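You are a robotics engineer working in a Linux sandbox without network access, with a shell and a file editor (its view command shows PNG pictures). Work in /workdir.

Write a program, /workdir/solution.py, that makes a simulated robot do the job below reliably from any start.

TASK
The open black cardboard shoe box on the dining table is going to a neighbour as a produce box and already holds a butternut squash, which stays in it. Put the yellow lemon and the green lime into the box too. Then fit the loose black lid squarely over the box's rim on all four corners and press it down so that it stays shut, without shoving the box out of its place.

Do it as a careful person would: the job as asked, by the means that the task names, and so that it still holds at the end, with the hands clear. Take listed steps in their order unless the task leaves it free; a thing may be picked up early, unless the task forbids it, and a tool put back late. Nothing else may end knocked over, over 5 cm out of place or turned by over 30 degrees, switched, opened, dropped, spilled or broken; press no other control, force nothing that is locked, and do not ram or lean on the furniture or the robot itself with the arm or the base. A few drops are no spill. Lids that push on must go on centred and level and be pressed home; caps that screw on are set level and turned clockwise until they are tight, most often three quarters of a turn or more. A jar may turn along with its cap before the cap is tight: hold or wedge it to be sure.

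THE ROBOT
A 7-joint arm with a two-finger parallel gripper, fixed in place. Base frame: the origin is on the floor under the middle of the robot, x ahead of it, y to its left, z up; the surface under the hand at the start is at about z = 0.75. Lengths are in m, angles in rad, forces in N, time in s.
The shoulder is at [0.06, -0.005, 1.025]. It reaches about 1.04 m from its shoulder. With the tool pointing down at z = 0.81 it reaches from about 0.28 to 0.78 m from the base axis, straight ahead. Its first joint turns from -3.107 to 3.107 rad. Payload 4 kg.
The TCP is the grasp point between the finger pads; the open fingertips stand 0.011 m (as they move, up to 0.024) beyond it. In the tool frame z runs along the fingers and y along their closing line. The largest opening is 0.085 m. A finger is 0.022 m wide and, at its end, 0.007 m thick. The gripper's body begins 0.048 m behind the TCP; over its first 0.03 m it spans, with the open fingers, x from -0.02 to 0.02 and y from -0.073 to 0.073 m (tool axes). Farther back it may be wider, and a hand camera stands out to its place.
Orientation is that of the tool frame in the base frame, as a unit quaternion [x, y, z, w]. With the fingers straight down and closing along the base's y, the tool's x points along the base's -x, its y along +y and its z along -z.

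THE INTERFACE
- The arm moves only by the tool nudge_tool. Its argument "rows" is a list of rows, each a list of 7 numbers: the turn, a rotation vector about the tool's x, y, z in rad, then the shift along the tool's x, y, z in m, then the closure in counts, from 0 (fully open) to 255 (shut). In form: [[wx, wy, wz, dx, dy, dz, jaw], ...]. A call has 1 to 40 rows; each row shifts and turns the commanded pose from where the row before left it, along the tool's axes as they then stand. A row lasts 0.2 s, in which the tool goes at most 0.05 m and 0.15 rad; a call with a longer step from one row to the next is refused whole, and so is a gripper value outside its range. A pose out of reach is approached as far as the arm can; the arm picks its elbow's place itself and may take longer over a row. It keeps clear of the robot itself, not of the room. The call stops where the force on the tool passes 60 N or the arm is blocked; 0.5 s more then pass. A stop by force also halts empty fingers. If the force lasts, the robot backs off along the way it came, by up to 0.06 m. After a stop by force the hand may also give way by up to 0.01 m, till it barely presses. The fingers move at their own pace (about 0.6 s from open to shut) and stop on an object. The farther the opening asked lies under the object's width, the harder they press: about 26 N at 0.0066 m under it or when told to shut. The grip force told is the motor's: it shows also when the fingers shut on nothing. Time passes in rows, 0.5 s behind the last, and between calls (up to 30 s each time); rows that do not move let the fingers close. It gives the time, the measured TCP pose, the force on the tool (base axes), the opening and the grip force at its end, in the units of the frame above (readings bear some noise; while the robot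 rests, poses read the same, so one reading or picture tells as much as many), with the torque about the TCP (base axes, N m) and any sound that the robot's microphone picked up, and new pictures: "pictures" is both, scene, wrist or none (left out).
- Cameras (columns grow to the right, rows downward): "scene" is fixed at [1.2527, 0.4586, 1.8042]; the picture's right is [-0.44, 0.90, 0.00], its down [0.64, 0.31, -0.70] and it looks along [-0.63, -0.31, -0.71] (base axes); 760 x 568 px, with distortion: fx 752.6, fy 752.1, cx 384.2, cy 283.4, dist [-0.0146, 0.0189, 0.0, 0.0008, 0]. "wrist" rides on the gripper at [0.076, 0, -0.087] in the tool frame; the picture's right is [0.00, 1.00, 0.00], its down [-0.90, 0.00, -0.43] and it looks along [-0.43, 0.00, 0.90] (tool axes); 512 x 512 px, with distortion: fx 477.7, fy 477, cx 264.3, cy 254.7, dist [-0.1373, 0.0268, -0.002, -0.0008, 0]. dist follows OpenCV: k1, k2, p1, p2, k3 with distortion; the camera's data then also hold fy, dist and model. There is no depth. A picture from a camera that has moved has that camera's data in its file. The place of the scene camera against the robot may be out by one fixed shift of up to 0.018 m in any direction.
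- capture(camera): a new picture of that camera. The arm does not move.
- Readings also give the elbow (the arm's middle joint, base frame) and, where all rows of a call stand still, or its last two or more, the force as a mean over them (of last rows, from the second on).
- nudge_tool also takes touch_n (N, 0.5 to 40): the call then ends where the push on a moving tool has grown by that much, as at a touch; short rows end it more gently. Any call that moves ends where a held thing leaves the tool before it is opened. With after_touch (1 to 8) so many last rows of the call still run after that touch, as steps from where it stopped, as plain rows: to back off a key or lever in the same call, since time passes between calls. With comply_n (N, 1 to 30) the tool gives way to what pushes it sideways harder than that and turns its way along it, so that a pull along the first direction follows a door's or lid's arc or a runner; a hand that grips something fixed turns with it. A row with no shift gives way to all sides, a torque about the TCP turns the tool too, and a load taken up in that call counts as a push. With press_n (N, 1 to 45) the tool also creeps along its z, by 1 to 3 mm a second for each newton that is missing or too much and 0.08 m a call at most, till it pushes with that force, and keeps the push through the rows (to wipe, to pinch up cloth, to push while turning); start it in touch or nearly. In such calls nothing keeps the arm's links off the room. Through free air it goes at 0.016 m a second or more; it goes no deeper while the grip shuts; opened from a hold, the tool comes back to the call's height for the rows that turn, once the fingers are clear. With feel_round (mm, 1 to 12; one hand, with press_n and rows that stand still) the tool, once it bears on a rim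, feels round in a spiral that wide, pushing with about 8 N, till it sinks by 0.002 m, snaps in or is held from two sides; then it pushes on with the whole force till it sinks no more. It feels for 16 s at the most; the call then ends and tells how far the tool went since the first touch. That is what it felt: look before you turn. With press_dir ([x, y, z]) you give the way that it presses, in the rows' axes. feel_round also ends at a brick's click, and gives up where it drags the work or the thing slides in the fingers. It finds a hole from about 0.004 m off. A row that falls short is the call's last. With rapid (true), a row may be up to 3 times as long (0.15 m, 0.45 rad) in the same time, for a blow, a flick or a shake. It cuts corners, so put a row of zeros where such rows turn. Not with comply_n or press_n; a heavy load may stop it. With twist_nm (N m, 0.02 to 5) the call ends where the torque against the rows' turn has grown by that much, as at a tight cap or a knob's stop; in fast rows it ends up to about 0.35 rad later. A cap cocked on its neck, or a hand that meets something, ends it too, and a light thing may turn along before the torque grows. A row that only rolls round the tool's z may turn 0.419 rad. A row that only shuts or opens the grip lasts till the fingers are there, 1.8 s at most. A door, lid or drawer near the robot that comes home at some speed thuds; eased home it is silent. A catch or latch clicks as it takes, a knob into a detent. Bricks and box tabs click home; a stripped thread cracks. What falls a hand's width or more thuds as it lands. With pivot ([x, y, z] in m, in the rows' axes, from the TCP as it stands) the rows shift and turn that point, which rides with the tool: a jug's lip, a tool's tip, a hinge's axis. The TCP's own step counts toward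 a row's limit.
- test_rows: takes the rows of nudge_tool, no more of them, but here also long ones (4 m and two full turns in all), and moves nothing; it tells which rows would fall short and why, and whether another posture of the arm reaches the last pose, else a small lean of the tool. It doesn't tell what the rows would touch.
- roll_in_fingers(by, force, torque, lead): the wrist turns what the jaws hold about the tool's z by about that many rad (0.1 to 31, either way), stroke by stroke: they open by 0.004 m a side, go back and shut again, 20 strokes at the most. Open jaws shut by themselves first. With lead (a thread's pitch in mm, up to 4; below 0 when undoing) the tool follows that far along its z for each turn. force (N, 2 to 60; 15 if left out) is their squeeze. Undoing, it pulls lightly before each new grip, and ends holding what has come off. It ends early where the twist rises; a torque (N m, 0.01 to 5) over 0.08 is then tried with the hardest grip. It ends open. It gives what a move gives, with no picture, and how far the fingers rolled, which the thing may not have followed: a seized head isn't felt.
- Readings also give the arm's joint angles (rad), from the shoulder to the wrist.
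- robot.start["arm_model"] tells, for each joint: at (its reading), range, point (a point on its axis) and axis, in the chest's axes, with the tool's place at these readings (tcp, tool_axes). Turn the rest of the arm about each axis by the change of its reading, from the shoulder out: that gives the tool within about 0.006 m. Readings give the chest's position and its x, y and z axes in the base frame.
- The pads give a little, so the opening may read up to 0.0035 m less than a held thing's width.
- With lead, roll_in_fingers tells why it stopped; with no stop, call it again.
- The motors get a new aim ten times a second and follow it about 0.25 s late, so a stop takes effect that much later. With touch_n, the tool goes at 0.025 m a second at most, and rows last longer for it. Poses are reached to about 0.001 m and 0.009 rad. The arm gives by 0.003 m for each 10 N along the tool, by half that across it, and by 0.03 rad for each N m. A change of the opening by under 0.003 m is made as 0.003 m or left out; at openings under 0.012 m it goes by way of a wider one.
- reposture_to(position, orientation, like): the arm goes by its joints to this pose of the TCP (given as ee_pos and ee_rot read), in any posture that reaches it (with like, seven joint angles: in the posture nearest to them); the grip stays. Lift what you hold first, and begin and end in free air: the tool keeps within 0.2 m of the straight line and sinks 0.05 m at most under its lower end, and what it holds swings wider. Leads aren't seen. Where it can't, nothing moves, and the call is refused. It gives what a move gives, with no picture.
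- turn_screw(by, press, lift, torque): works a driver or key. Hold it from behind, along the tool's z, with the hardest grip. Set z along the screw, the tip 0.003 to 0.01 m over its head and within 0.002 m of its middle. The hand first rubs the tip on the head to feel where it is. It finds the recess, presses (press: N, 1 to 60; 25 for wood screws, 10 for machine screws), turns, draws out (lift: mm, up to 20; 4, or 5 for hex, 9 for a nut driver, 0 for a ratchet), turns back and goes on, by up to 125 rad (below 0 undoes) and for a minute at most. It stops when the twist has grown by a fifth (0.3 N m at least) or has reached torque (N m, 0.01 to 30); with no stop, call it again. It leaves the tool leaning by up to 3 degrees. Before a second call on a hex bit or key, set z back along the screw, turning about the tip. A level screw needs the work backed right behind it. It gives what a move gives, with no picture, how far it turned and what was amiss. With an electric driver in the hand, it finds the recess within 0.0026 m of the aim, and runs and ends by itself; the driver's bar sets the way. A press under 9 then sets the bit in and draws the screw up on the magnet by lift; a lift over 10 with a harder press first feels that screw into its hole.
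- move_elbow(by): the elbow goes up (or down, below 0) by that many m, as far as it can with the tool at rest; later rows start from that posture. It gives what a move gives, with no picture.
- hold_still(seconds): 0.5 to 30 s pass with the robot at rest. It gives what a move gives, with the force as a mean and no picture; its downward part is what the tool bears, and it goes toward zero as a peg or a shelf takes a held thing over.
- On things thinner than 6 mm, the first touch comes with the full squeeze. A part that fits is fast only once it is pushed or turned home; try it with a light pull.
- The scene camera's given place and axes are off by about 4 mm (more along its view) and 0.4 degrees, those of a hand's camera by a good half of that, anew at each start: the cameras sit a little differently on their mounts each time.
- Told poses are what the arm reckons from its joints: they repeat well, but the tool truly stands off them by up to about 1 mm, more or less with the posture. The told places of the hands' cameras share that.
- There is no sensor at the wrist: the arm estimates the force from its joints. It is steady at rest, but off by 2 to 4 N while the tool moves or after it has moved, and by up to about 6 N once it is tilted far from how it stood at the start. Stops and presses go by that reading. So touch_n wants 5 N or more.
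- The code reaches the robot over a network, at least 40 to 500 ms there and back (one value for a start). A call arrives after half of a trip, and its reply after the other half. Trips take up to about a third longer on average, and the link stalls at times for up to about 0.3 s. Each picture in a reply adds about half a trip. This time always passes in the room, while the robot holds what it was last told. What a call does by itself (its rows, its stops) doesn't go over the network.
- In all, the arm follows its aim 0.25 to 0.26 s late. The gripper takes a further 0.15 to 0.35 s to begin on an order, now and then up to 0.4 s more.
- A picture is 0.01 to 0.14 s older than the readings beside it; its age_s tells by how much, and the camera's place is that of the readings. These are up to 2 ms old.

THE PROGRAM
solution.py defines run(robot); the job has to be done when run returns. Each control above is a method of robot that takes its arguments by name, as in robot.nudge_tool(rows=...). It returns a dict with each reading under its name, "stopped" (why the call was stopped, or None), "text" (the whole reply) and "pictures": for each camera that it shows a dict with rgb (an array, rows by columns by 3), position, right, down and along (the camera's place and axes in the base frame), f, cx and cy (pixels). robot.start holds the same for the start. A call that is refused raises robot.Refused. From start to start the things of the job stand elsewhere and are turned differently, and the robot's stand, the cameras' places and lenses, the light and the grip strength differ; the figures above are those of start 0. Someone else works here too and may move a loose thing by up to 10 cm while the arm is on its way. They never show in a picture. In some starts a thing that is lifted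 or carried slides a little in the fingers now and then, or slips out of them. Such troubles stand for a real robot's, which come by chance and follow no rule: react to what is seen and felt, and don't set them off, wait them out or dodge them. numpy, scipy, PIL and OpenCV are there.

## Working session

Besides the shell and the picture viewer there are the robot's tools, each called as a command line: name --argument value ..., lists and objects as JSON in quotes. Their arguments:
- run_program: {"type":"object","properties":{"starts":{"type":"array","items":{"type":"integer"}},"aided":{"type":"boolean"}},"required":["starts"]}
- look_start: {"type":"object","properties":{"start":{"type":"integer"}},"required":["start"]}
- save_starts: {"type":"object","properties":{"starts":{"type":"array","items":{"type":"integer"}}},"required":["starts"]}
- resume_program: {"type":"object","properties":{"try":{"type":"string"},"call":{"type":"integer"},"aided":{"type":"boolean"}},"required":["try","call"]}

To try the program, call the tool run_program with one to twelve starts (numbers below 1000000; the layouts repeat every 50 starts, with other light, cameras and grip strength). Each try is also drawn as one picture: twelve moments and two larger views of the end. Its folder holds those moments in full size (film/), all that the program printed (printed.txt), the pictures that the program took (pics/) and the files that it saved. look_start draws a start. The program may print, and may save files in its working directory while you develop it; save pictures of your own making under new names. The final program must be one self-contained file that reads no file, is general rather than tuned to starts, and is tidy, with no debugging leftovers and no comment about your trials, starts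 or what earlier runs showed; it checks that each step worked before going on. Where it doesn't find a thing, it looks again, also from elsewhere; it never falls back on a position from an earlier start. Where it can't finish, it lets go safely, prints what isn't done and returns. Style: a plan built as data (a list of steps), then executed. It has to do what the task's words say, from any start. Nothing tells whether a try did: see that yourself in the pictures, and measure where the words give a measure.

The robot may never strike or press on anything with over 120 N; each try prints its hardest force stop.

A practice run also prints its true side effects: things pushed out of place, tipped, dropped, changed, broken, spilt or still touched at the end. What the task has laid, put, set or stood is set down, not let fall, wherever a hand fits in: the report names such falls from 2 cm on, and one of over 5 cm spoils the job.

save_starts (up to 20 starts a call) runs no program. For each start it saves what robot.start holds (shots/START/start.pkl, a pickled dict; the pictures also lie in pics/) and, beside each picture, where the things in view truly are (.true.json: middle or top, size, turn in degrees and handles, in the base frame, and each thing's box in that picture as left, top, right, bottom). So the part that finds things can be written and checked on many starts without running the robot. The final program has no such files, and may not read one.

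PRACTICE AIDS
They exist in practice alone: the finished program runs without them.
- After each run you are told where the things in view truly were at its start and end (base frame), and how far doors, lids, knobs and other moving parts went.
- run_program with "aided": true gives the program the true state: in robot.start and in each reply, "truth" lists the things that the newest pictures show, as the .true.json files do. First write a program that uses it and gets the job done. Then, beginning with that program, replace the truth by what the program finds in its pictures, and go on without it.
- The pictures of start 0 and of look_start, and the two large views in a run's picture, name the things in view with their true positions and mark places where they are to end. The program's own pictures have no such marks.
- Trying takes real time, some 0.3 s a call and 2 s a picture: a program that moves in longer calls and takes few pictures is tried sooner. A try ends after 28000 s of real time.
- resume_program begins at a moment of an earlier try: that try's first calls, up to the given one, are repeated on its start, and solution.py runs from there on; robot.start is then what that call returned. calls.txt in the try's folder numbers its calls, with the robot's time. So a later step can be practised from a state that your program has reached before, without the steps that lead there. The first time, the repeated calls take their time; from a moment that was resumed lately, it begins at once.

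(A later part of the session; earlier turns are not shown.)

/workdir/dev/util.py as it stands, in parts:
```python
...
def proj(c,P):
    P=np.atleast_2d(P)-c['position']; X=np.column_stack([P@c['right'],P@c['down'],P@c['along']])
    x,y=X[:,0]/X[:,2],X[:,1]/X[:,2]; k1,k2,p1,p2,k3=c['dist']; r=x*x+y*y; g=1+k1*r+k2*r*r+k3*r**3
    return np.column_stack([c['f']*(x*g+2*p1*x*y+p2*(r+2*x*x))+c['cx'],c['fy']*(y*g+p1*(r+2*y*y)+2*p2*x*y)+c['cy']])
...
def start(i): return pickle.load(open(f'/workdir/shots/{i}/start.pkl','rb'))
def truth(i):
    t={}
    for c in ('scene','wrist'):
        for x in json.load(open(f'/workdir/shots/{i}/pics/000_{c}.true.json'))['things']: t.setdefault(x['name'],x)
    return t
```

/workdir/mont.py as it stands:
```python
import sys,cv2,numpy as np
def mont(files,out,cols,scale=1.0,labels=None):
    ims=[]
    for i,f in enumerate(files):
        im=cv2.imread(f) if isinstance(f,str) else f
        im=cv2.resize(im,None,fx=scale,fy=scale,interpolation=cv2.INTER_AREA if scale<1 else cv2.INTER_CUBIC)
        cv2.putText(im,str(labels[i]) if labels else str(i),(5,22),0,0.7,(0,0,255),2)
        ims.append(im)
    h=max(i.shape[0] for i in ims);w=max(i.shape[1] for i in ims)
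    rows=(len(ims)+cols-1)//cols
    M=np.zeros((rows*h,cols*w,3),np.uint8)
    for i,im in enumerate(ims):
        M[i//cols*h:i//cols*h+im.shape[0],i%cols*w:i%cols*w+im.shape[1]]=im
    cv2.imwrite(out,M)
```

run_program --starts '[2,7,10,14,19,23,24,41,42,49]' --aided true

```text
start 2: the program ran to its end; ended at 52 s after 26 calls; force stops 0; side effects: none; picture: runs/011_start2/film.png
truly, at the start (base frame, m): lemon middle [0.718, 0.089, 0.778], turned 41.0 degrees; shoe box middle [0.55, 0.16, 0.808], turned -90.0 degrees; lime middle [0.824, 0.016, 0.773], turned 16.0 degrees; butternut squash middle [0.585, 0.158, 0.804], turned -90.0 degrees
truly, at the end (base frame, m): lemon middle [0.718, 0.089, 0.778], turned 41.0 degrees; shoe box middle [0.55, 0.16, 0.808], turned -90.0 degrees; lime middle [0.824, 0.016, 0.773], turned 16.0 degrees; box lid middle [0.45, 0.49, 0.768], turned 180.0 degrees; bud vase middle [0.7, 0.42, 0.825], turned 180.0 degrees; butternut squash middle [0.585, 0.158, 0.804], turned -90.0 degrees; napkin middle [0.57, 0.719, 0.752], its own corners [[0.657, 0.833, 0.751], [0.65, 0.833, 0.752], [0.653, 0.826, 0.753], [0.656, 0.823, 0.754]], 26% lying open
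truly, parts that move: dial turns from 0 (shut) to 355 (open) degrees: 0 at the start, 0 to 0 on the way, 0 at the end
6 [0.38 0.36 1.33] 4.7 0.54 [ 1.4  0.2  1.   1.3 -0.6  1.5  1.2] [0.5 0.4 0.3] [ 0.001 -0.004 -0.002]
10 [ 0.42 -0.05  1.33] 3.9 0.25 [ 0.8 -0.3  1.1  1.6 -0.2  1.4  1.1] [-0.7  0.4 -0.1] [ 0.    -0.001  0.003]
16 [ 0.7  -0.25  1.25] 3.1 0.49 [-0.3  0.6  0.6  1.  -1.   1.4  0.7] [-0.3  0.  -0.2] [ 0.002 -0.002 -0.002]
21 [0.7  0.3  1.25] 3.9 0.35 [ 0.7  0.6  0.7  0.8 -0.3  1.3  0.6] [-0.4  0.2 -0.7] [-0.004 -0.     0.   ]
25 [0.79 0.02 1.13] 3.1 0.21 [ 0.4  0.7  0.7  1.2 -0.6  0.9  0.3] [0.1 0.6 0.1] [ 0.002 -0.001  0.005]
28 [0.69 0.09 1.14] 3.1 0.16 [ 0.7  0.5  0.8  1.6 -0.5  0.7  0.2] [ 0.   0.2 -0.7] [-0.002  0.004  0.002]
34 [ 0.72 -0.28  1.08] 2.4 0.43 [-0.4  0.8  0.3  1.  -1.   1.4  0.1] [ 0.2 -0.   0.5] [ 0.004  0.    -0.003]
41 [0.72 0.38 1.08] 3.9 0.53 [0.9 1.  0.8 0.7 0.1 1.4 0.3] [-0.5 -0.1  0.5] [ 0.001  0.003 -0.002]
no view [0.55  0.16  1.248]
47 [0.55 0.16 1.25] 3.1 0.38 [ 1.1  0.1  0.8  1.6  0.1  1.1 -0.4] [-0.6 -0.6 -0.3] [ 0.006  0.002 -0.002]
51 [0.45 0.49 1.19] 3.9 0.18 [ 1.2  0.4  0.3  1.4 -0.1  0.9 -0. ] [ 0.1  1.1 -1. ] [ 0.001  0.    -0.   ]

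start 7: the program ran to its end; ended at 33 s after 20 calls; force stops 0; side effects: none; picture: runs/011_start7/film.png
truly, at the start (base frame, m): lemon middle [0.829, -0.093, 0.778], turned -85.0 degrees; shoe box middle [0.5, 0.16, 0.808], turned -90.0 degrees; lime middle [0.821, 0.291, 0.773], turned -108.0 degrees
truly, at the end (base frame, m): lemon middle [0.829, -0.093, 0.778], turned -85.0 degrees; shoe box middle [0.5, 0.16, 0.808], turned -90.0 degrees; lime middle [0.821, 0.291, 0.773], turned -108.0 degrees; box lid middle [0.4, 0.49, 0.768], turned 180.0 degrees; bud vase middle [0.65, 0.42, 0.825], turned 180.0 degrees; butternut squash middle [0.535, 0.158, 0.804], turned -90.0 degrees; napkin middle [0.52, 0.719, 0.752], its own corners [[0.607, 0.833, 0.751], [0.6, 0.833, 0.752], [0.603, 0.826, 0.753], [0.606, 0.823, 0.754]], 26% lying open
truly, parts that move: dial turns from 0 (shut) to 355 (open) degrees: 0 at the start, 0 to 0 on the way, 0 at the end
4 [0.38 0.36 1.33] 4.7 0.31 [ 0.8  0.1  0.3  1.3 -0.4  1.4  1.1] [-0.1  0.6 -0.4] [ 0.003 -0.     0.001]
7 [ 0.42 -0.05  1.33] 3.9 0.25 [ 0.5 -0.2  1.   1.6 -0.4  1.4  1.3] [-0.1  0.5 -0.2] [0.005 0.002 0.   ]
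10 [ 0.7  -0.25  1.25] 3.1 0.42 [-0.3  0.6  0.6  1.  -1.   1.4  0.7] [-0.6  0.9 -0.1] [-0. -0. -0.]
15 [0.7  0.3  1.25] 3.9 0.35 [ 0.8  0.7  0.8  0.8 -0.4  1.4  0.6] [-0.5 -0.5  0.5] [-0.001 -0.    -0.002]
17 [0.79 0.29 1.13] 3.9 0.17 [ 0.5  0.9  0.5  0.8 -0.7  1.1  0.8] [-0.4  0.3 -0. ] [ 0.002 -0.001  0.001]
20 [ 0.8  -0.09  1.14] 3.1 0.15 [ 0.2  0.7  0.7  1.1 -0.7  1.   0.6] [-0.3 -2.1  0.8] [0.004 0.001 0.   ]
24 [ 0.77 -0.23  1.08] 2.4 0.27 [-0.3  0.9  0.4  0.9 -1.   1.3 -0. ] [ 0.5  0.1 -0.3] [-0.001 -0.001 -0.002]
no view [0.775  0.429  1.0755]
no view [0.5   0.16  1.248]
30 [0.5  0.16 1.25] 3.1 0.51 [ 0.3  0.  -0.2  1.6  0.2  1.1 -0.6] [-0.2 -1.  -0.1] [ 0.    -0.003 -0.003]
33 [0.4  0.49 1.19] 3.9 0.16 [ 0.7  0.3 -0.5  1.5  0.4  1.  -0.5] [-0.4  1.2  0. ] [-0.001 -0.002  0.   ]

start 10: the program ran to its end; ended at 40 s after 25 calls; force stops 0; side effects: none; picture: runs/011_start10/film.png
truly, at the start (base frame, m): lemon middle [0.831, -0.064, 0.778], turned 2.0 degrees; shoe box middle [0.5, 0.11, 0.808], turned -90.0 degrees; lime middle [0.648, 0.074, 0.773], turned -177.0 degrees; napkin middle [0.52, -0.171, 0.752], its own corners [[0.63, -0.079, 0.751], [0.623, -0.078, 0.752], [0.625, -0.086, 0.753], [0.627, -0.089, 0.754]], 26% lying open
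truly, at the end (base frame, m): lemon middle [0.831, -0.064, 0.778], turned 2.0 degrees; shoe box middle [0.5, 0.11, 0.808], turned -90.0 degrees; lime middle [0.648, 0.074, 0.773], turned -177.0 degrees; box lid middle [0.4, 0.44, 0.768], turned 180.0 degrees; bud vase middle [0.65, 0.37, 0.825], turned 180.0 degrees; butternut squash middle [0.535, 0.108, 0.804], turned -90.0 degrees; napkin middle [0.52, 0.669, 0.752], its own corners [[0.607, 0.783, 0.751], [0.6, 0.783, 0.752], [0.603, 0.776, 0.753], [0.606, 0.773, 0.754]], 26% lying open
truly, parts that move: dial turns from 0 (shut) to 355 (open) degrees: 0 at the start, 0 to 0 on the way, 0 at the end
6 [0.38 0.36 1.33] 3.1 0.57 [ 0.9  0.2 -0.4  1.2  0.6  1.5 -1.2] [-0.2 -0.2 -0.1] [ 0.002  0.001 -0.003]
9 [ 0.42 -0.05  1.33] 2.4 0.26 [ 0.4 -0.2  0.1  1.6  0.4  1.4 -1.1] [0.5 0.4 0.4] [0.003 0.003 0.001]
12 [ 0.7  -0.25  1.25] 2.4 0.43 [-0.4  0.6  0.   0.9 -0.2  1.3 -0.4] [-0.1  0.2  0.5] [-0.002 -0.002 -0.004]
16 [0.7  0.3  1.25] 3.9 0.35 [ 0.4  0.6 -0.1  0.7  0.3  1.4  0.4] [ 0.1 -0.7 -0.7] [-0.    -0.003 -0.003]
20 [0.62 0.07 1.13] 3.1 0.4 [ 0.3  0.3  0.1  1.8  0.1  0.6 -0.3] [ 0.5 -0.1 -0.4] [-0.002  0.003  0.001]
23 [ 0.8  -0.06  1.14] 3.1 0.26 [-0.1  0.7 -0.   1.1 -0.1  0.8  0.2] [0.3 0.3 0.3] [-0.002 -0.001 -0.001]
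27 [ 0.69 -0.32  1.08] 2.4 0.26 [-0.8  0.8 -0.2  1.  -0.6  1.3  0. ] [-0.3 -0.3 -0.2] [ 0.    -0.001 -0.002]
34 [0.69 0.34 1.08] 3.9 0.52 [ 0.8  0.8  0.2  1.   0.6  1.3 -0. ] [-0.4  0.1 -0.1] [-0.003 -0.004 -0.004]
no view [0.5   0.11  1.248]
37 [0.5  0.11 1.25] 3.1 0.34 [ 0.6 -0.   0.2  1.7  0.2  1.1 -0.4] [-0.2  0.7  0.2] [0.001 0.002 0.004]
40 [0.4  0.44 1.19] 3.9 0.15 [ 0.9  0.2 -0.1  1.6  0.1  0.9 -0.3] [-0.2  1.  -1.1] [-0.002  0.005  0.001]

start 14: the program ran to its end; ended at 39 s after 24 calls; force stops 0; side effects: none; picture: runs/011_start14/film.png
truly, at the start (base frame, m): lemon middle [0.721, -0.124, 0.778], turned 110.0 degrees; shoe box middle [0.5, 0.11, 0.808], turned -90.0 degrees; lime middle [0.656, 0.145, 0.773], turned 143.0 degrees; butternut squash middle [0.535, 0.108, 0.804], turned -90.0 degrees
truly, at the end (base frame, m): lemon middle [0.721, -0.124, 0.778], turned 110.0 degrees; shoe box middle [0.5, 0.11, 0.808], turned -90.0 degrees; lime middle [0.656, 0.145, 0.773], turned 143.0 degrees; box lid middle [0.4, 0.44, 0.768], turned 180.0 degrees; bud vase middle [0.65, 0.37, 0.825], turned 180.0 degrees; butternut squash middle [0.535, 0.108, 0.804], turned -90.0 degrees; napkin middle [0.52, 0.669, 0.752], its own corners [[0.607, 0.783, 0.751], [0.6, 0.783, 0.752], [0.603, 0.776, 0.753], [0.606, 0.773, 0.754]], 26% lying open
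truly, parts that move: dial turns from 0 (shut) to 355 (open) degrees: 0 at the start, 0 to 0 on the way, 0 at the end
6 [0.38 0.36 1.33] 4.7 0.44 [ 0.4  0.1 -0.1  1.3 -0.4  1.4  1. ] [ 0.  -0.5 -0.8] [-0.001 -0.001  0.002]
10 [ 0.42 -0.05  1.33] 3.9 0.31 [ 0.  -0.1  0.6  1.6 -0.5  1.5  1.4] [-0.5  0.3  0. ] [-0.002  0.003  0.005]
13 [ 0.7  -0.25  1.25] 3.1 0.34 [-0.4  0.6  0.5  1.  -0.9  1.4  0.7] [ 0.1  0.1 -0.6] [ 0.002 -0.    -0.001]
17 [0.7  0.3  1.25] 3.9 0.36 [ 0.7  0.6  0.5  0.8 -0.2  1.3  0.6] [-0.  -0.1 -0.4] [-0.002 -0.     0.   ]
21 [0.63 0.14 1.13] 3.9 0.34 [ 0.3  0.4  0.4  1.6 -0.6  0.8  1.1] [ 0.  -0.1 -0.5] [-0.003 -0.003 -0.   ]
23 [ 0.69 -0.12  1.14] 3.1 0.14 [ 0.1  0.5  0.6  1.5 -0.6  0.8  0.7] [ 0.4  0.2 -0. ] [ 0.002 -0.002 -0.001]
27 [ 0.64 -0.32  1.08] 2.4 0.32 [-0.6  0.7  0.3  1.2 -0.9  1.4  0.3] [0.4 0.3 0.1] [ 0.    -0.002  0.004]
33 [0.64 0.34 1.08] 3.9 0.54 [1.  0.8 0.6 1.2 0.4 1.2 0. ] [ 0.3  0.5 -0.3] [ 0.    -0.    -0.001]
no view [0.5   0.11  1.248]
36 [0.5  0.11 1.25] 3.1 0.3 [ 1.  -0.1  0.6  1.7  0.2  1.1 -0.5] [-0.1  0.3 -0.1] [-0.003  0.001 -0.   ]
39 [0.4  0.44 1.19] 3.9 0.18 [ 1.1  0.2  0.2  1.6  0.   0.9 -0.2] [-0.2 -0.9  0.4] [-0.     0.001  0.003]

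start 19: the program ran to its end; ended at 41 s after 25 calls; force stops 0; side effects: none; picture: runs/011_start19/film.png
truly, at the start (base frame, m): lemon middle [0.879, -0.043, 0.778], turned 23.0 degrees; shoe box middle [0.6, 0.16, 0.808], turned -90.0 degrees; lime middle [0.744, 0.09, 0.773], turned 8.0 degrees; butternut squash middle [0.635, 0.158, 0.804], turned -90.0 degrees
truly, at the end (base frame, m): lemon middle [0.879, -0.043, 0.778], turned 23.0 degrees; shoe box middle [0.6, 0.16, 0.808], turned -90.0 degrees; lime middle [0.744, 0.09, 0.773], turned 8.0 degrees; box lid middle [0.5, 0.49, 0.768], turned 180.0 degrees; bud vase middle [0.75, 0.42, 0.825], turned 180.0 degrees; butternut squash middle [0.635, 0.158, 0.804], turned -90.0 degrees; napkin middle [0.62, 0.719, 0.752], its own corners [[0.707, 0.833, 0.751], [0.7, 0.833, 0.752], [0.703, 0.826, 0.753], [0.706, 0.823, 0.754]], 26% lying open
truly, parts that move: dial turns from 0 (shut) to 355 (open) degrees: 0 at the start, 0 to 0 on the way, 0 at the end
6 [0.38 0.36 1.33] 4.7 0.44 [ 0.1  0.2 -0.5  1.3 -0.3  1.4  1. ] [-0.4  0.2  0.3] [ 0.001  0.    -0.002]
10 [ 0.42 -0.05  1.33] 3.1 0.34 [-0.1 -0.3  0.1  1.7 -0.1  1.2  0.2] [0.2 0.2 0.1] [0.004 0.004 0.001]
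14 [ 0.7  -0.25  1.25] 3.1 0.36 [-0.6  0.6 -0.   1.  -0.6  1.2  0.6] [-0.2  1.   0.5] [ 0.001  0.002 -0.002]
18 [0.7  0.3  1.25] 3.9 0.38 [0.5 0.6 0.1 0.8 0.2 1.3 0.4] [0.6 0.3 0.6] [-0.006 -0.     0.001]
22 [0.71 0.09 1.13] 3.1 0.29 [ 0.4  0.5  0.3  1.5 -0.1  0.7 -0.1] [-0.1 -0.4 -0.2] [-0.002 -0.     0.001]
24 [ 0.85 -0.04  1.14] 3.1 0.23 [-0.   0.8  0.2  0.9 -0.2  1.   0.2] [-0.1 -0.4  0.8] [-0.004 -0.     0.003]
28 [ 0.76 -0.31  1.08] 2.4 0.28 [-0.6  1.  -0.1  0.7 -0.6  1.4 -0.1] [ 0.1 -0.  -1. ] [-0.001 -0.005  0.003]
34 [0.76 0.35 1.08] 3.9 0.59 [0.8 1.1 0.5 0.5 0.3 1.4 0.2] [-0.3 -0.  -0.4] [-0.004  0.002 -0.001]
no view [0.6   0.16  1.248]
38 [0.6  0.16 1.25] 3.1 0.36 [ 0.8  0.2  0.5  1.4  0.   1.1 -0.3] [-0.7 -0.4 -0.2] [-0.001  0.004 -0.002]
41 [0.5  0.49 1.19] 3.9 0.15 [ 0.9  0.5  0.2  1.3 -0.1  1.  -0. ] [-0.4  0.8  0.1] [-0.  0.  0.]

start 23: the program ran to its end; ended at 41 s after 27 calls; force stops 0; side effects: none; picture: runs/011_start23/film.png
truly, at the start (base frame, m): lemon middle [0.717, -0.197, 0.778], turned 14.0 degrees; shoe box middle [0.45, 0.01, 0.808], turned -90.0 degrees; lime middle [0.808, 0.131, 0.773], turned 63.0 degrees; butternut squash middle [0.485, 0.008, 0.804], turned -90.0 degrees
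truly, at the end (base frame, m): lemon middle [0.717, -0.197, 0.778], turned 14.0 degrees; shoe box middle [0.45, 0.01, 0.808], turned -90.0 degrees; lime middle [0.808, 0.131, 0.773], turned 63.0 degrees; box lid middle [0.35, 0.34, 0.768], turned 180.0 degrees; bud vase middle [0.6, 0.27, 0.825], turned 180.0 degrees; butternut squash middle [0.485, 0.008, 0.804], turned -90.0 degrees; napkin middle [0.47, 0.569, 0.752], its own corners [[0.557, 0.684, 0.751], [0.55, 0.683, 0.752], [0.553, 0.676, 0.753], [0.556, 0.673, 0.754]], 26% lying open
truly, parts that move: dial turns from 0 (shut) to 355 (open) degrees: 0 at the start, 0 to 0 on the way, 0 at the end
6 [0.38 0.36 1.33] 4.7 0.52 [ 1.4  0.2  1.   1.3 -0.6  1.5  1.2] [-0.6  0.3  0. ] [ 0.003 -0.002 -0.004]
9 [ 0.42 -0.05  1.33] 3.9 0.25 [ 0.8 -0.3  1.1  1.6 -0.2  1.4  1.1] [-0.7 -0.  -0.1] [0.005 0.001 0.002]
14 [ 0.7  -0.25  1.25] 3.1 0.5 [-0.3  0.6  0.6  1.  -1.   1.4  0.7] [-0.   0.5  0.2] [-0.002 -0.003 -0.004]
18 [0.7  0.3  1.25] 3.9 0.35 [ 0.7  0.7  0.7  0.8 -0.3  1.4  0.6] [-0.2 -0.5 -0.4] [0.002 0.002 0.003]
20 [0.78 0.13 1.13] 3.1 0.21 [ 0.6  0.7  0.7  1.2 -0.5  0.9  0.1] [-0.   0.6  0.1] [ 0.002 -0.002 -0.002]
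22 [ 0.69 -0.2   1.14] 2.4 0.13 [ 0.4  0.6  1.   1.4 -0.5  0.9 -0.2] [ 0.9  1.6 -0.6] [ 0.006 -0.     0.003]
27 [ 0.71 -0.36  1.08] 2.4 0.49 [-0.6  0.9  0.2  0.8 -0.9  1.5  0.1] [-0.1 -0.1 -0.2] [-0.002 -0.    -0.001]
34 [0.71 0.3  1.08] 3.9 0.51 [0.8 0.8 0.5 1.  0.3 1.2 0.2] [ 0.5  0.1 -0.3] [ 0.    -0.004 -0.002]
no view [0.45  0.01  1.248]
38 [0.45 0.01 1.25] 3.1 0.39 [ 0.6 -0.2  0.4  1.8  0.2  1.1 -0.2] [ 0.2  0.2 -0.4] [ 0.002 -0.001 -0.004]
41 [0.35 0.34 1.19] 3.9 0.19 [ 0.9 -0.  -0.   1.9  0.1  0.9 -0.2] [ 0.2 -0.3  0.2] [-0.002 -0.003 -0.   ]

start 24: the program ran to its end; ended at 37 s after 22 calls; force stops 0; side effects: none; picture: runs/011_start24/film.png
truly, at the start (base frame, m): lemon middle [0.919, -0.119, 0.778], turned -98.0 degrees; shoe box middle [0.6, 0.06, 0.808], turned -90.0 degrees; lime middle [0.789, 0.07, 0.773], turned -148.0 degrees
truly, at the end (base frame, m): lemon middle [0.919, -0.119, 0.778], turned -98.0 degrees; shoe box middle [0.6, 0.06, 0.808], turned -90.0 degrees; box lid middle [0.5, 0.39, 0.768], turned 180.0 degrees; bud vase middle [0.75, 0.32, 0.825], turned 180.0 degrees; butternut squash middle [0.635, 0.058, 0.804], turned -90.0 degrees; napkin middle [0.62, 0.619, 0.752], its own corners [[0.707, 0.733, 0.751], [0.7, 0.733, 0.752], [0.703, 0.726, 0.753], [0.706, 0.723, 0.754]], 26% lying open
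truly, parts that move: dial turns from 0 (shut) to 355 (open) degrees: 0 at the start, 0 to 0 on the way, 0 at the end
6 [0.38 0.36 1.33] 3.1 0.57 [ 1.   0.2 -0.2  1.2  0.5  1.5 -1.2] [-0.2 -0.4 -0.2] [-0.001 -0.001 -0.005]
9 [ 0.42 -0.05  1.33] 2.4 0.24 [ 0.6 -0.2  0.3  1.6  0.5  1.4 -1.2] [ 0.3  0.4 -0. ] [0.001 0.    0.004]
14 [ 0.7  -0.25  1.25] 2.4 0.47 [-0.3  0.6  0.1  0.9 -0.2  1.3 -0.4] [-0.3  0.2  0.3] [-0.001 -0.001  0.002]
18 [0.7  0.3  1.25] 3.9 0.34 [ 0.4  0.6 -0.1  0.8  0.3  1.4  0.4] [ 0.3 -0.3 -0.2] [-0.002 -0.     0.001]
21 [0.76 0.07 1.13] 3.1 0.26 [ 0.2  0.6  0.1  1.3  0.   0.8 -0.1] [-0.1  0.  -0.1] [-0.001  0.002 -0.002]
24 [ 0.89 -0.12  1.14] 3.1 0.39 [-0.2  1.   0.   0.5 -0.1  1.2  0.2] [-0.1 -0.3  0.8] [-0.001 -0.001  0.   ]
no view [ 0.804  -0.3545  1.0755]
28 [0.8  0.31 1.08] 3.9 0.48 [0.6 1.1 0.4 0.4 0.3 1.4 0.3] [ 0.7 -0.  -0.8] [-0.001  0.002 -0.005]
no view [0.6   0.06  1.248]
33 [0.6  0.06 1.25] 3.1 0.41 [ 0.5  0.2  0.4  1.5 -0.   1.1 -0.1] [-0.2  0.3 -0.3] [ 0.003  0.002 -0.001]
36 [0.5  0.39 1.19] 3.9 0.14 [ 0.8  0.3  0.1  1.5 -0.1  0.9  0.1] [-0.3  1.2 -0.3] [-0.001 -0.002  0.001]

start 41: the program ran to its end; ended at 39 s after 22 calls; force stops 0; side effects: none; picture: runs/011_start41/film.png
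truly, at the start (base frame, m): lemon middle [0.828, -0.042, 0.778], turned -87.0 degrees; shoe box middle [0.55, 0.11, 0.808], turned -90.0 degrees; lime middle [0.9, 0.208, 0.773], turned -119.0 degrees
truly, at the end (base frame, m): lemon middle [0.828, -0.042, 0.778], turned -87.0 degrees; shoe box middle [0.55, 0.11, 0.808], turned -90.0 degrees; lime middle [0.9, 0.208, 0.773], turned -119.0 degrees; box lid middle [0.45, 0.44, 0.768], turned 180.0 degrees; bud vase middle [0.7, 0.37, 0.825], turned 180.0 degrees; butternut squash middle [0.585, 0.108, 0.804], turned -90.0 degrees; napkin middle [0.57, 0.669, 0.752], its own corners [[0.657, 0.783, 0.751], [0.65, 0.783, 0.752], [0.653, 0.776, 0.753], [0.656, 0.773, 0.754]], 26% lying open
truly, parts that move: dial turns from 0 (shut) to 355 (open) degrees: 0 at the start, 0 to 0 on the way, 0 at the end
5 [0.38 0.36 1.33] 4.7 0.33 [ 0.8  0.1  0.3  1.3 -0.4  1.4  1.1] [0.1 0.4 0. ] [0.003 0.    0.002]
8 [ 0.42 -0.05  1.33] 3.9 0.25 [ 0.5 -0.2  0.9  1.6 -0.4  1.4  1.3] [-0.9  0.  -0.4] [-0.002  0.004  0.   ]
12 [ 0.7  -0.25  1.25] 3.1 0.41 [-0.3  0.6  0.7  1.  -1.   1.4  0.7] [-0.1  0.4 -0.1] [-0.     0.001  0.002]
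18 [0.7  0.3  1.25] 3.9 0.35 [ 0.8  0.7  0.8  0.8 -0.4  1.4  0.6] [ 0.3 -0.2 -0.2] [-0.003 -0.005 -0.003]
21 [0.87 0.21 1.13] 3.1 0.37 [ 0.5  1.   0.8  0.5 -0.6  1.2 -0.1] [-0.1 -0.7  0.3] [-0.003  0.001 -0.001]
24 [ 0.8  -0.04  1.14] 2.4 0.18 [ 0.5  0.9  1.   0.9 -0.5  1.2 -0.6] [ 0.2  0.2 -0.4] [ 0.005 -0.003  0.001]
29 [ 0.81 -0.25  1.08] 2.4 0.41 [-0.4  1.   0.3  0.6 -1.   1.4 -0.2] [ 0.1 -0.1  0. ] [-0.001 -0.     0.004]
no view [0.814  0.413  1.0755]
no view [0.55  0.11  1.248]
35 [0.55 0.11 1.25] 3.1 0.51 [ 0.3  0.1 -0.   1.6  0.2  1.1 -0.4] [-0.1 -0.6 -0.9] [ 0.004 -0.001  0.003]
38 [0.45 0.44 1.19] 3.9 0.15 [ 0.6  0.3 -0.3  1.5  0.2  0.9 -0.2] [ 0.1 -1.   0.9] [-0.005 -0.001 -0.003]

start 42: the program ran to its end; ended at 40 s after 25 calls; force stops 0; side effects: none; picture: runs/011_start42/film.png
truly, at the start (base frame, m): lemon middle [0.763, -0.168, 0.778], turned 6.0 degrees; shoe box middle [0.55, 0.06, 0.808], turned -90.0 degrees; lime middle [0.875, 0.168, 0.773], turned 106.0 degrees; box lid middle [0.45, 0.39, 0.768], turned 180.0 degrees
truly, at the end (base frame, m): lemon middle [0.763, -0.168, 0.778], turned 6.0 degrees; shoe box middle [0.55, 0.06, 0.808], turned -90.0 degrees; lime middle [0.875, 0.168, 0.773], turned 106.0 degrees; box lid middle [0.45, 0.39, 0.768], turned 180.0 degrees; bud vase middle [0.7, 0.32, 0.825], turned 180.0 degrees; butternut squash middle [0.585, 0.058, 0.804], turned -90.0 degrees; napkin middle [0.57, 0.619, 0.752], its own corners [[0.657, 0.733, 0.751], [0.65, 0.733, 0.752], [0.653, 0.726, 0.753], [0.656, 0.723, 0.754]], 26% lying open
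truly, parts that move: dial turns from 0 (shut) to 355 (open) degrees: 0 at the start, 0 to 0 on the way, 0 at the end
6 [0.38 0.36 1.33] 4.7 0.39 [ 0.7  0.1  0.2  1.3 -0.4  1.4  1.1] [-0.5  0.5 -0. ] [0.002 0.002 0.001]
9 [ 0.42 -0.05  1.33] 3.9 0.27 [ 0.3 -0.1  0.8  1.6 -0.4  1.5  1.3] [0.  0.3 0.1] [0.003 0.004 0.004]
12 [ 0.7  -0.25  1.25] 3.1 0.38 [-0.3  0.6  0.7  1.  -1.   1.4  0.7] [ 0.3 -0.  -0.2] [-0.001 -0.002 -0.001]
17 [0.7  0.3  1.25] 3.9 0.35 [ 0.8  0.7  0.8  0.8 -0.4  1.4  0.6] [-0.   0.1  0.5] [ 0.002 -0.003  0.003]
20 [0.84 0.17 1.13] 3.1 0.22 [ 0.5  0.9  0.8  0.8 -0.6  1.1  0. ] [-0.3  0.1 -0.1] [-0.006 -0.001 -0.   ]
23 [ 0.73 -0.17  1.14] 2.4 0.16 [ 0.4  0.8  1.   1.2 -0.6  1.  -0.3] [ 0.2 -0.2 -0.2] [ 0.003 -0.002 -0.003]
28 [ 0.77 -0.33  1.08] 2.4 0.51 [-0.5  1.   0.3  0.6 -1.   1.5 -0.1] [ 0.1  0.  -0.2] [ 0.003 -0.001 -0.002]
34 [0.77 0.33 1.08] 3.9 0.53 [0.8 1.1 0.8 0.6 0.1 1.4 0.3] [-0.5 -0.1  0. ] [ 0.     0.001 -0.003]
no view [0.55  0.06  1.248]
38 [0.55 0.06 1.25] 3.1 0.41 [ 0.9  0.   0.7  1.6  0.1  1.  -0.2] [-0.4  0.2 -0.1] [ 0.002  0.002 -0.004]
40 [0.45 0.39 1.19] 3.9 0.16 [ 1.1  0.2  0.3  1.6 -0.1  0.9  0.1] [ 0.8 -1.4  0. ] [-0.002 -0.006 -0.003]

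start 49: the program ran to its end; ended at 42 s after 26 calls; force stops 0; side effects: none; picture: runs/011_start49/film.png
truly, at the start (base frame, m): lemon middle [0.673, -0.071, 0.778], turned 36.0 degrees; shoe box middle [0.45, 0.11, 0.808], turned -90.0 degrees; lime middle [0.778, 0.247, 0.773], turned 140.0 degrees; butternut squash middle [0.485, 0.108, 0.804], turned -90.0 degrees; napkin middle [0.47, -0.171, 0.752], its own corners [[0.58, -0.079, 0.751], [0.573, -0.078, 0.752], [0.575, -0.086, 0.753], [0.577, -0.089, 0.754]], 26% lying open
truly, at the end (base frame, m): lemon middle [0.673, -0.071, 0.778], turned 36.0 degrees; shoe box middle [0.45, 0.11, 0.808], turned -90.0 degrees; lime middle [0.778, 0.247, 0.773], turned 140.0 degrees; box lid middle [0.35, 0.44, 0.768], turned 180.0 degrees; bud vase middle [0.6, 0.37, 0.825], turned 180.0 degrees; butternut squash middle [0.485, 0.108, 0.804], turned -90.0 degrees; napkin middle [0.47, 0.669, 0.752], its own corners [[0.557, 0.784, 0.751], [0.55, 0.783, 0.752], [0.553, 0.776, 0.753], [0.556, 0.773, 0.754]], 26% lying open
truly, parts that move: dial turns from 0 (shut) to 355 (open) degrees: 0 at the start, 0 to 0 on the way, 0 at the end
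6 [0.38 0.36 1.33] 4.7 0.56 [ 1.4  0.2  1.   1.3 -0.6  1.5  1.2] [ 0.1 -0.1 -0.4] [0.002 0.001 0.001]
9 [ 0.42 -0.05  1.33] 3.9 0.25 [ 0.8 -0.3  1.1  1.6 -0.2  1.4  1.1] [-0.6  0.1 -0.4] [ 0.     0.001 -0.001]
14 [ 0.7  -0.25  1.25] 3.1 0.49 [-0.3  0.6  0.7  1.  -1.   1.4  0.7] [-0.5  0.5  0.9] [ 0.003  0.    -0.004]
19 [0.7  0.3  1.25] 3.9 0.35 [ 0.8  0.7  0.8  0.8 -0.4  1.4  0.6] [ 0.1 -0.  -0.3] [ 0.002 -0.003 -0.003]
21 [0.75 0.25 1.13] 3.9 0.19 [ 0.5  0.7  0.6  1.1 -0.7  1.   0.9] [ 0.7  0.  -0.5] [-0.001  0.005  0.001]
24 [ 0.64 -0.07  1.14] 3.1 0.22 [ 0.5  0.4  0.9  1.7 -0.7  0.7  0.7] [-0.3  0.4 -0.5] [0.001 0.002 0.002]
28 [ 0.68 -0.24  1.08] 2.4 0.35 [-0.3  0.7  0.5  1.3 -1.1  1.4  0.3] [ 0.   0.3 -0.2] [ 0.002 -0.001 -0.003]
34 [0.68 0.42 1.08] 3.9 0.54 [ 1.   1.   0.9  0.7 -0.   1.4  0.2] [-0.3  0.1 -0.2] [ 0.002 -0.001 -0.001]
no view [0.45  0.11  1.248]
40 [0.45 0.11 1.25] 3.1 0.51 [ 0.9 -0.2  0.4  1.8  0.3  1.1 -0.6] [-0.2 -0.1 -0.4] [ 0.001  0.    -0.006]
42 [0.35 0.44 1.19] 3.9 0.18 [ 1.2  0.2  0.1  1.7  0.1  0.9 -0.4] [-0.3 -0.6  0.1] [-0.002 -0.001  0.004]
```

```bash
cd /workdir; python3 -c "
from mont import *
import pickle
L=pickle.load(open('runs/011_start14/log.pkl','rb'))
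ims=[r['pictures']['wrist']['rgb'][...,::-1].copy() for r in L[1:]]
for s in (23,41):
    L=pickle.load(open(f'runs/011_start{s}/log.pkl','rb')); ims+=[L[i]['pictures']['wrist']['rgb'][...,::-1].copy() for i in (3,-2)][:2 if s==23 else 0]
mont(ims,'v/a.png',4,0.9)
"
```

```text
(no output)
```

View /workdir/v/a.png

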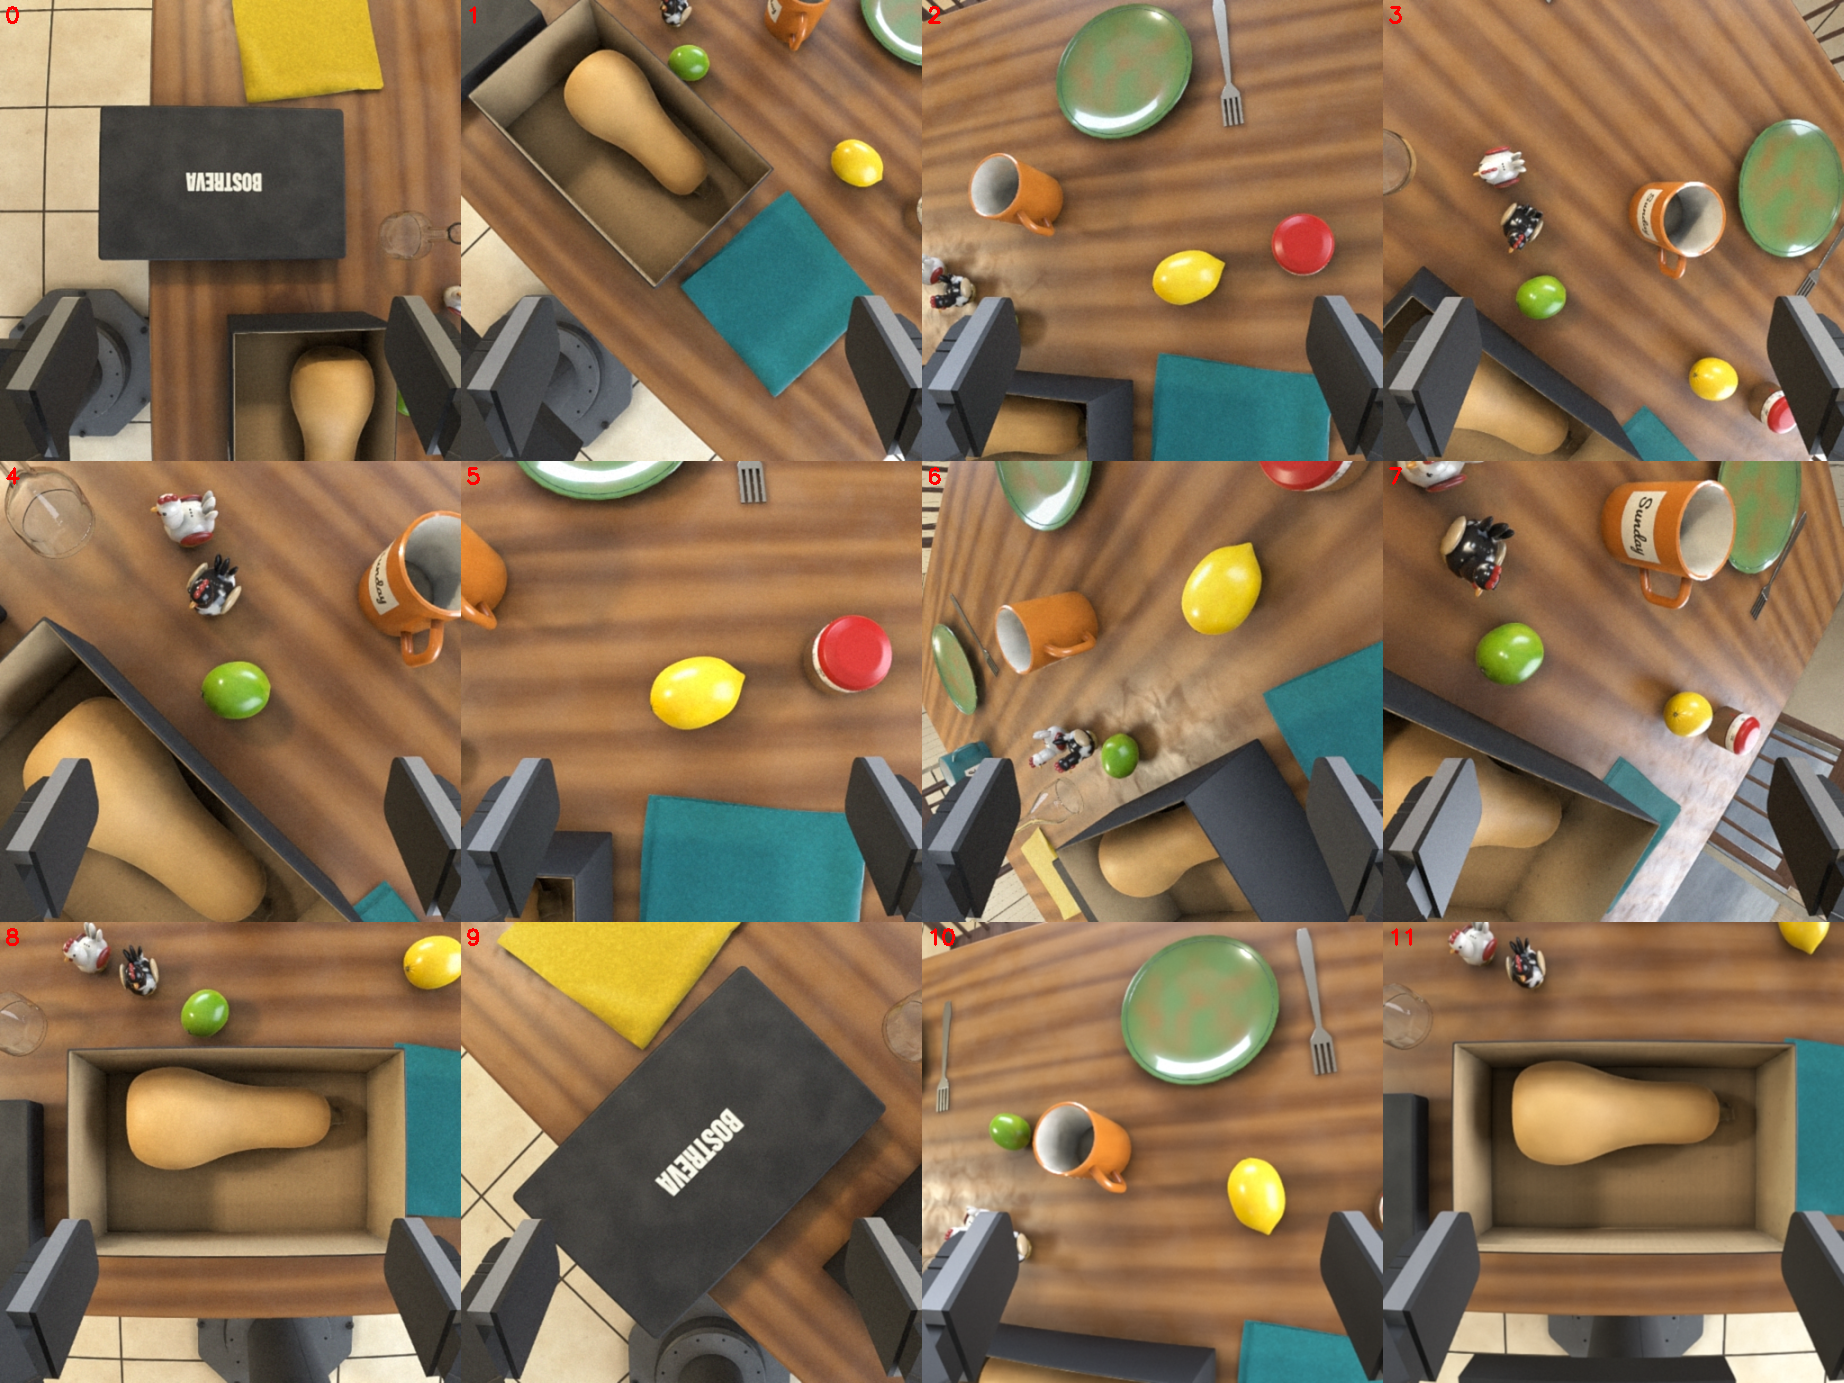

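```bash
cd /workdir; cp runs/010_start34/log.pkl runs/010_start34/log_.pkl; mkdir -p data; cp runs/010_start34/log.pkl data/34.pkl; for s in 2 7 10 14 19 23 24 41 42 49; do cp runs/011_start$s/log.pkl data/$s.pkl; done; python3 -c "
import sys; sys.path.insert(0,'dev')
from util import *
def stat(cams,P,r=0.008):
    out=[]
    for c in cams:
        g=np.array(P)+np.random.default_rng(0).uniform(-r,r,(60,3))*[1,1,0]
        uv=proj(c,g); h,w=c['rgb'].shape[:2]
        if (uv<5).any() or (uv[:,0]>w-5).any() or (uv[:,1]>(290 if w==512 else h-5)).any(): continue
        hsv=cv2.cvtColor(c['rgb'].astype(np.float32)/255,cv2.COLOR_RGB2HSV)
        out.append(np.median(hsv[uv[:,1].astype(int),uv[:,0].astype(int)],0))
    return np.array(out).reshape(-1,3)
D={}
for s in (2,7,10,14,19,23,24,34,41,42,49):
    L=pickle.load(open(f'data/{s}.pkl','rb')); t=truth(s); B=np.array(t['shoe box']['centre']); B[2]=0.75
    cams=[r['pictures']['wrist'] for r in L[1:]]; top=[c for c in cams if c['along'][2]<-0.9]
    for n,P,r,cs in [('table',B+[-0.16,-0.05,0],0.02,top),('table2',B+[0.42,0.2,0],0.03,top),('lemon',t['lemon']['centre'],0.015,cams),('lime',t['lime']['centre'],0.012,cams),('squash',B+[0.035,0.05,0.09],0.02,top),('neck',B+[0.035,-0.07,0.07],0.01,top),('floor',B+[-0.055,-0.05,0.004],0.015,cams[-2:-1]),('wall',B+[0,-0.153,0.09],0.004,cams[-2:-1]),('lid',B+[-0.1,0.39,0.036],0.02,top),('ynap',B+[0.02,0.53,0],0.02,top),('tnap',B+[0.02,-0.27,0],0.02,top),('plate',B+[0.5,-0.13,0.01],0.05,top),('mug',B+[0.285,-0.02,0.04],0.004,cams[1:2]+cams[5:7])]:
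        D.setdefault(n,[]).append(stat(cs,P,r))
for n,v in D.items():
    v=np.vstack(v); print(n,len(v),*[np.round(np.percentile(v[:,k],[0,10,50,90,100]),2 if k else 0) for k in range(3)])
D={}
for s in range(50):
    c=start(s)['pictures']['scene']; t=truth(s); B=np.array(t['shoe box']['centre']); B[2]=0.75
    for n,P,r in [('lemon',t['lemon']['centre'],0.008),('lime',t['lime']['centre'],0.005),('table',B+[0.25,0.35,0],0.03),('lid',B+[-0.1,0.39,0.036],0.02)]:
        D.setdefault(n,[]).append(stat([c],P,r))
for n,v in D.items():
    v=np.vstack(v); print('scene',n,len(v),*[np.round(np.percentile(v[:,k],[0,10,50,90,100]),2 if k else 0) for k in range(3)])
"
```

```text
table 3 [25. 25. 27. 28. 28.] [0.55 0.56 0.57 0.61 0.62] [0.33 0.35 0.45 0.45 0.45]
table2 13 [24. 25. 26. 29. 30.] [0.47 0.49 0.54 0.6  0.61] [0.45 0.54 0.65 0.7  0.71]
lemon 43 [42. 43. 47. 53. 60.] [0.52 0.71 0.85 0.88 0.91] [0.65 0.75 0.89 1.   1.  ]
lime 44 [32. 69. 76. 82. 83.] [0.09 0.7  0.73 0.77 0.8 ] [0.51 0.53 0.59 0.72 0.77]
squash 22 [31. 32. 35. 36. 37.] [0.46 0.48 0.53 0.59 0.61] [0.7  0.72 0.89 0.99 1.  ]
neck 21 [28. 30. 32. 34. 35.] [0.56 0.57 0.63 0.65 0.68] [0.4  0.58 0.63 0.72 0.75]Traceback (most recent call last):
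  File "<string>", line 20, in <module>
    v=np.vstack(v); print(n,len(v),*[np.round(np.percentile(v[:,k],[0,10,50,90,100]),2 if k else 0) for k in range(3)])
                                              ~~~~~~~~~~~~~^^^^^^^^^^^^^^^^^^^^^^^^^
    return _quantile_unchecked(
        a, q, axis, out, overwrite_input, method, keepdims, weights)
    return _ureduce(a,
                    func=_quantile_ureduce_func,
    ...<5 lines>...
                    overwrite_input=overwrite_input,
                    method=method)
    r = func(a, **kwargs)
    result = _quantile(arr,
                       quantiles=q,
    ...<2 lines>...
                       out=out,
                       weights=wgt)
    slices_having_nans = np.isnan(arr[-1, ...])
                                  ~~~^^^^^^^^^
IndexError: index -1 is out of bounds for axis 0 with size 0
```

```bash
cd /workdir; python3 -c "
import sys; sys.path.insert(0,'dev')
from util import *
from mont import *
ims=[]
for s,i in ((23,-2),(41,-2),(2,4),(49,7)):
    L=pickle.load(open(f'data/{s}.pkl','rb')); rgb=L[i]['pictures']['wrist']['rgb']
    hsv=cv2.cvtColor(cv2.GaussianBlur(rgb,(0,0),1.0).astype(np.float32)/255,cv2.COLOR_RGB2HSV)
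    ims+=[rgb[...,::-1].copy(),cv2.applyColorMap(np.clip((hsv[...,0]-15)/35*255,0,255).astype(np.uint8),cv2.COLORMAP_TURBO),cv2.applyColorMap((hsv[...,1]*255).astype(np.uint8),cv2.COLORMAP_TURBO)]
mont(ims,'v/a.png',6,0.62)
"
```

```text
(no output)
```

View /workdir/v/a.png

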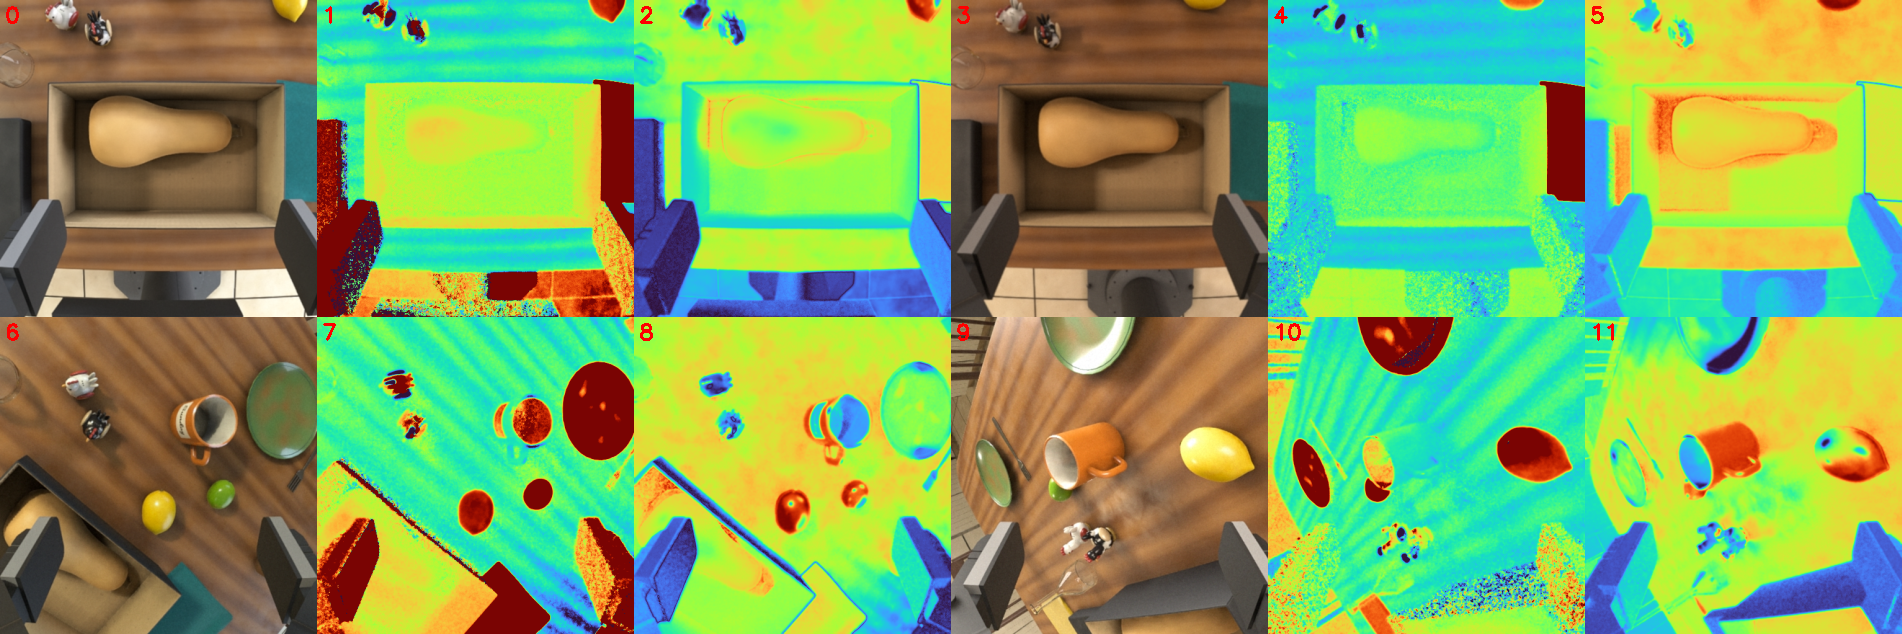

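```bash
cd /workdir; python3 -c "
import sys; sys.path.insert(0,'dev')
from util import *
from mont import *
ims=[]
for s,i,P in ((14,-2,[0.0955,0.1555,0.116]),(14,-2,[0.0955,-0.1555,0.116]),(14,1,[-0.0955,0.1555,0.116]),(14,-1,[0.0595,0.4295,0.036]),(41,-2,[0.0955,0.1555,0.116]),(41,-2,[0.0955,-0.1555,0.116]),(41,4,[0.0955,0.1555,0.116]),(41,1,[-0.2595,0.4295,0.036])):
    L=pickle.load(open(f'data/{s}.pkl','rb')); c=L[i]['pictures']['wrist']; B=np.array(truth(s)['shoe box']['centre']); B[2]=0.75
    u,v=proj(c,B+P)[0]; im=cv2.getRectSubPix(np.ascontiguousarray(c['rgb'][...,::-1]),(61,61),(u,v)); im=cv2.resize((255*(im/255.)**0.7).astype(np.uint8),None,fx=6,fy=6,interpolation=cv2.INTER_CUBIC); cv2.circle(im,(183,183),3,(0,0,255),-1); ims.append(im)
mont(ims,'v/a.png',4,1)
"
```

```text
(no output)
```

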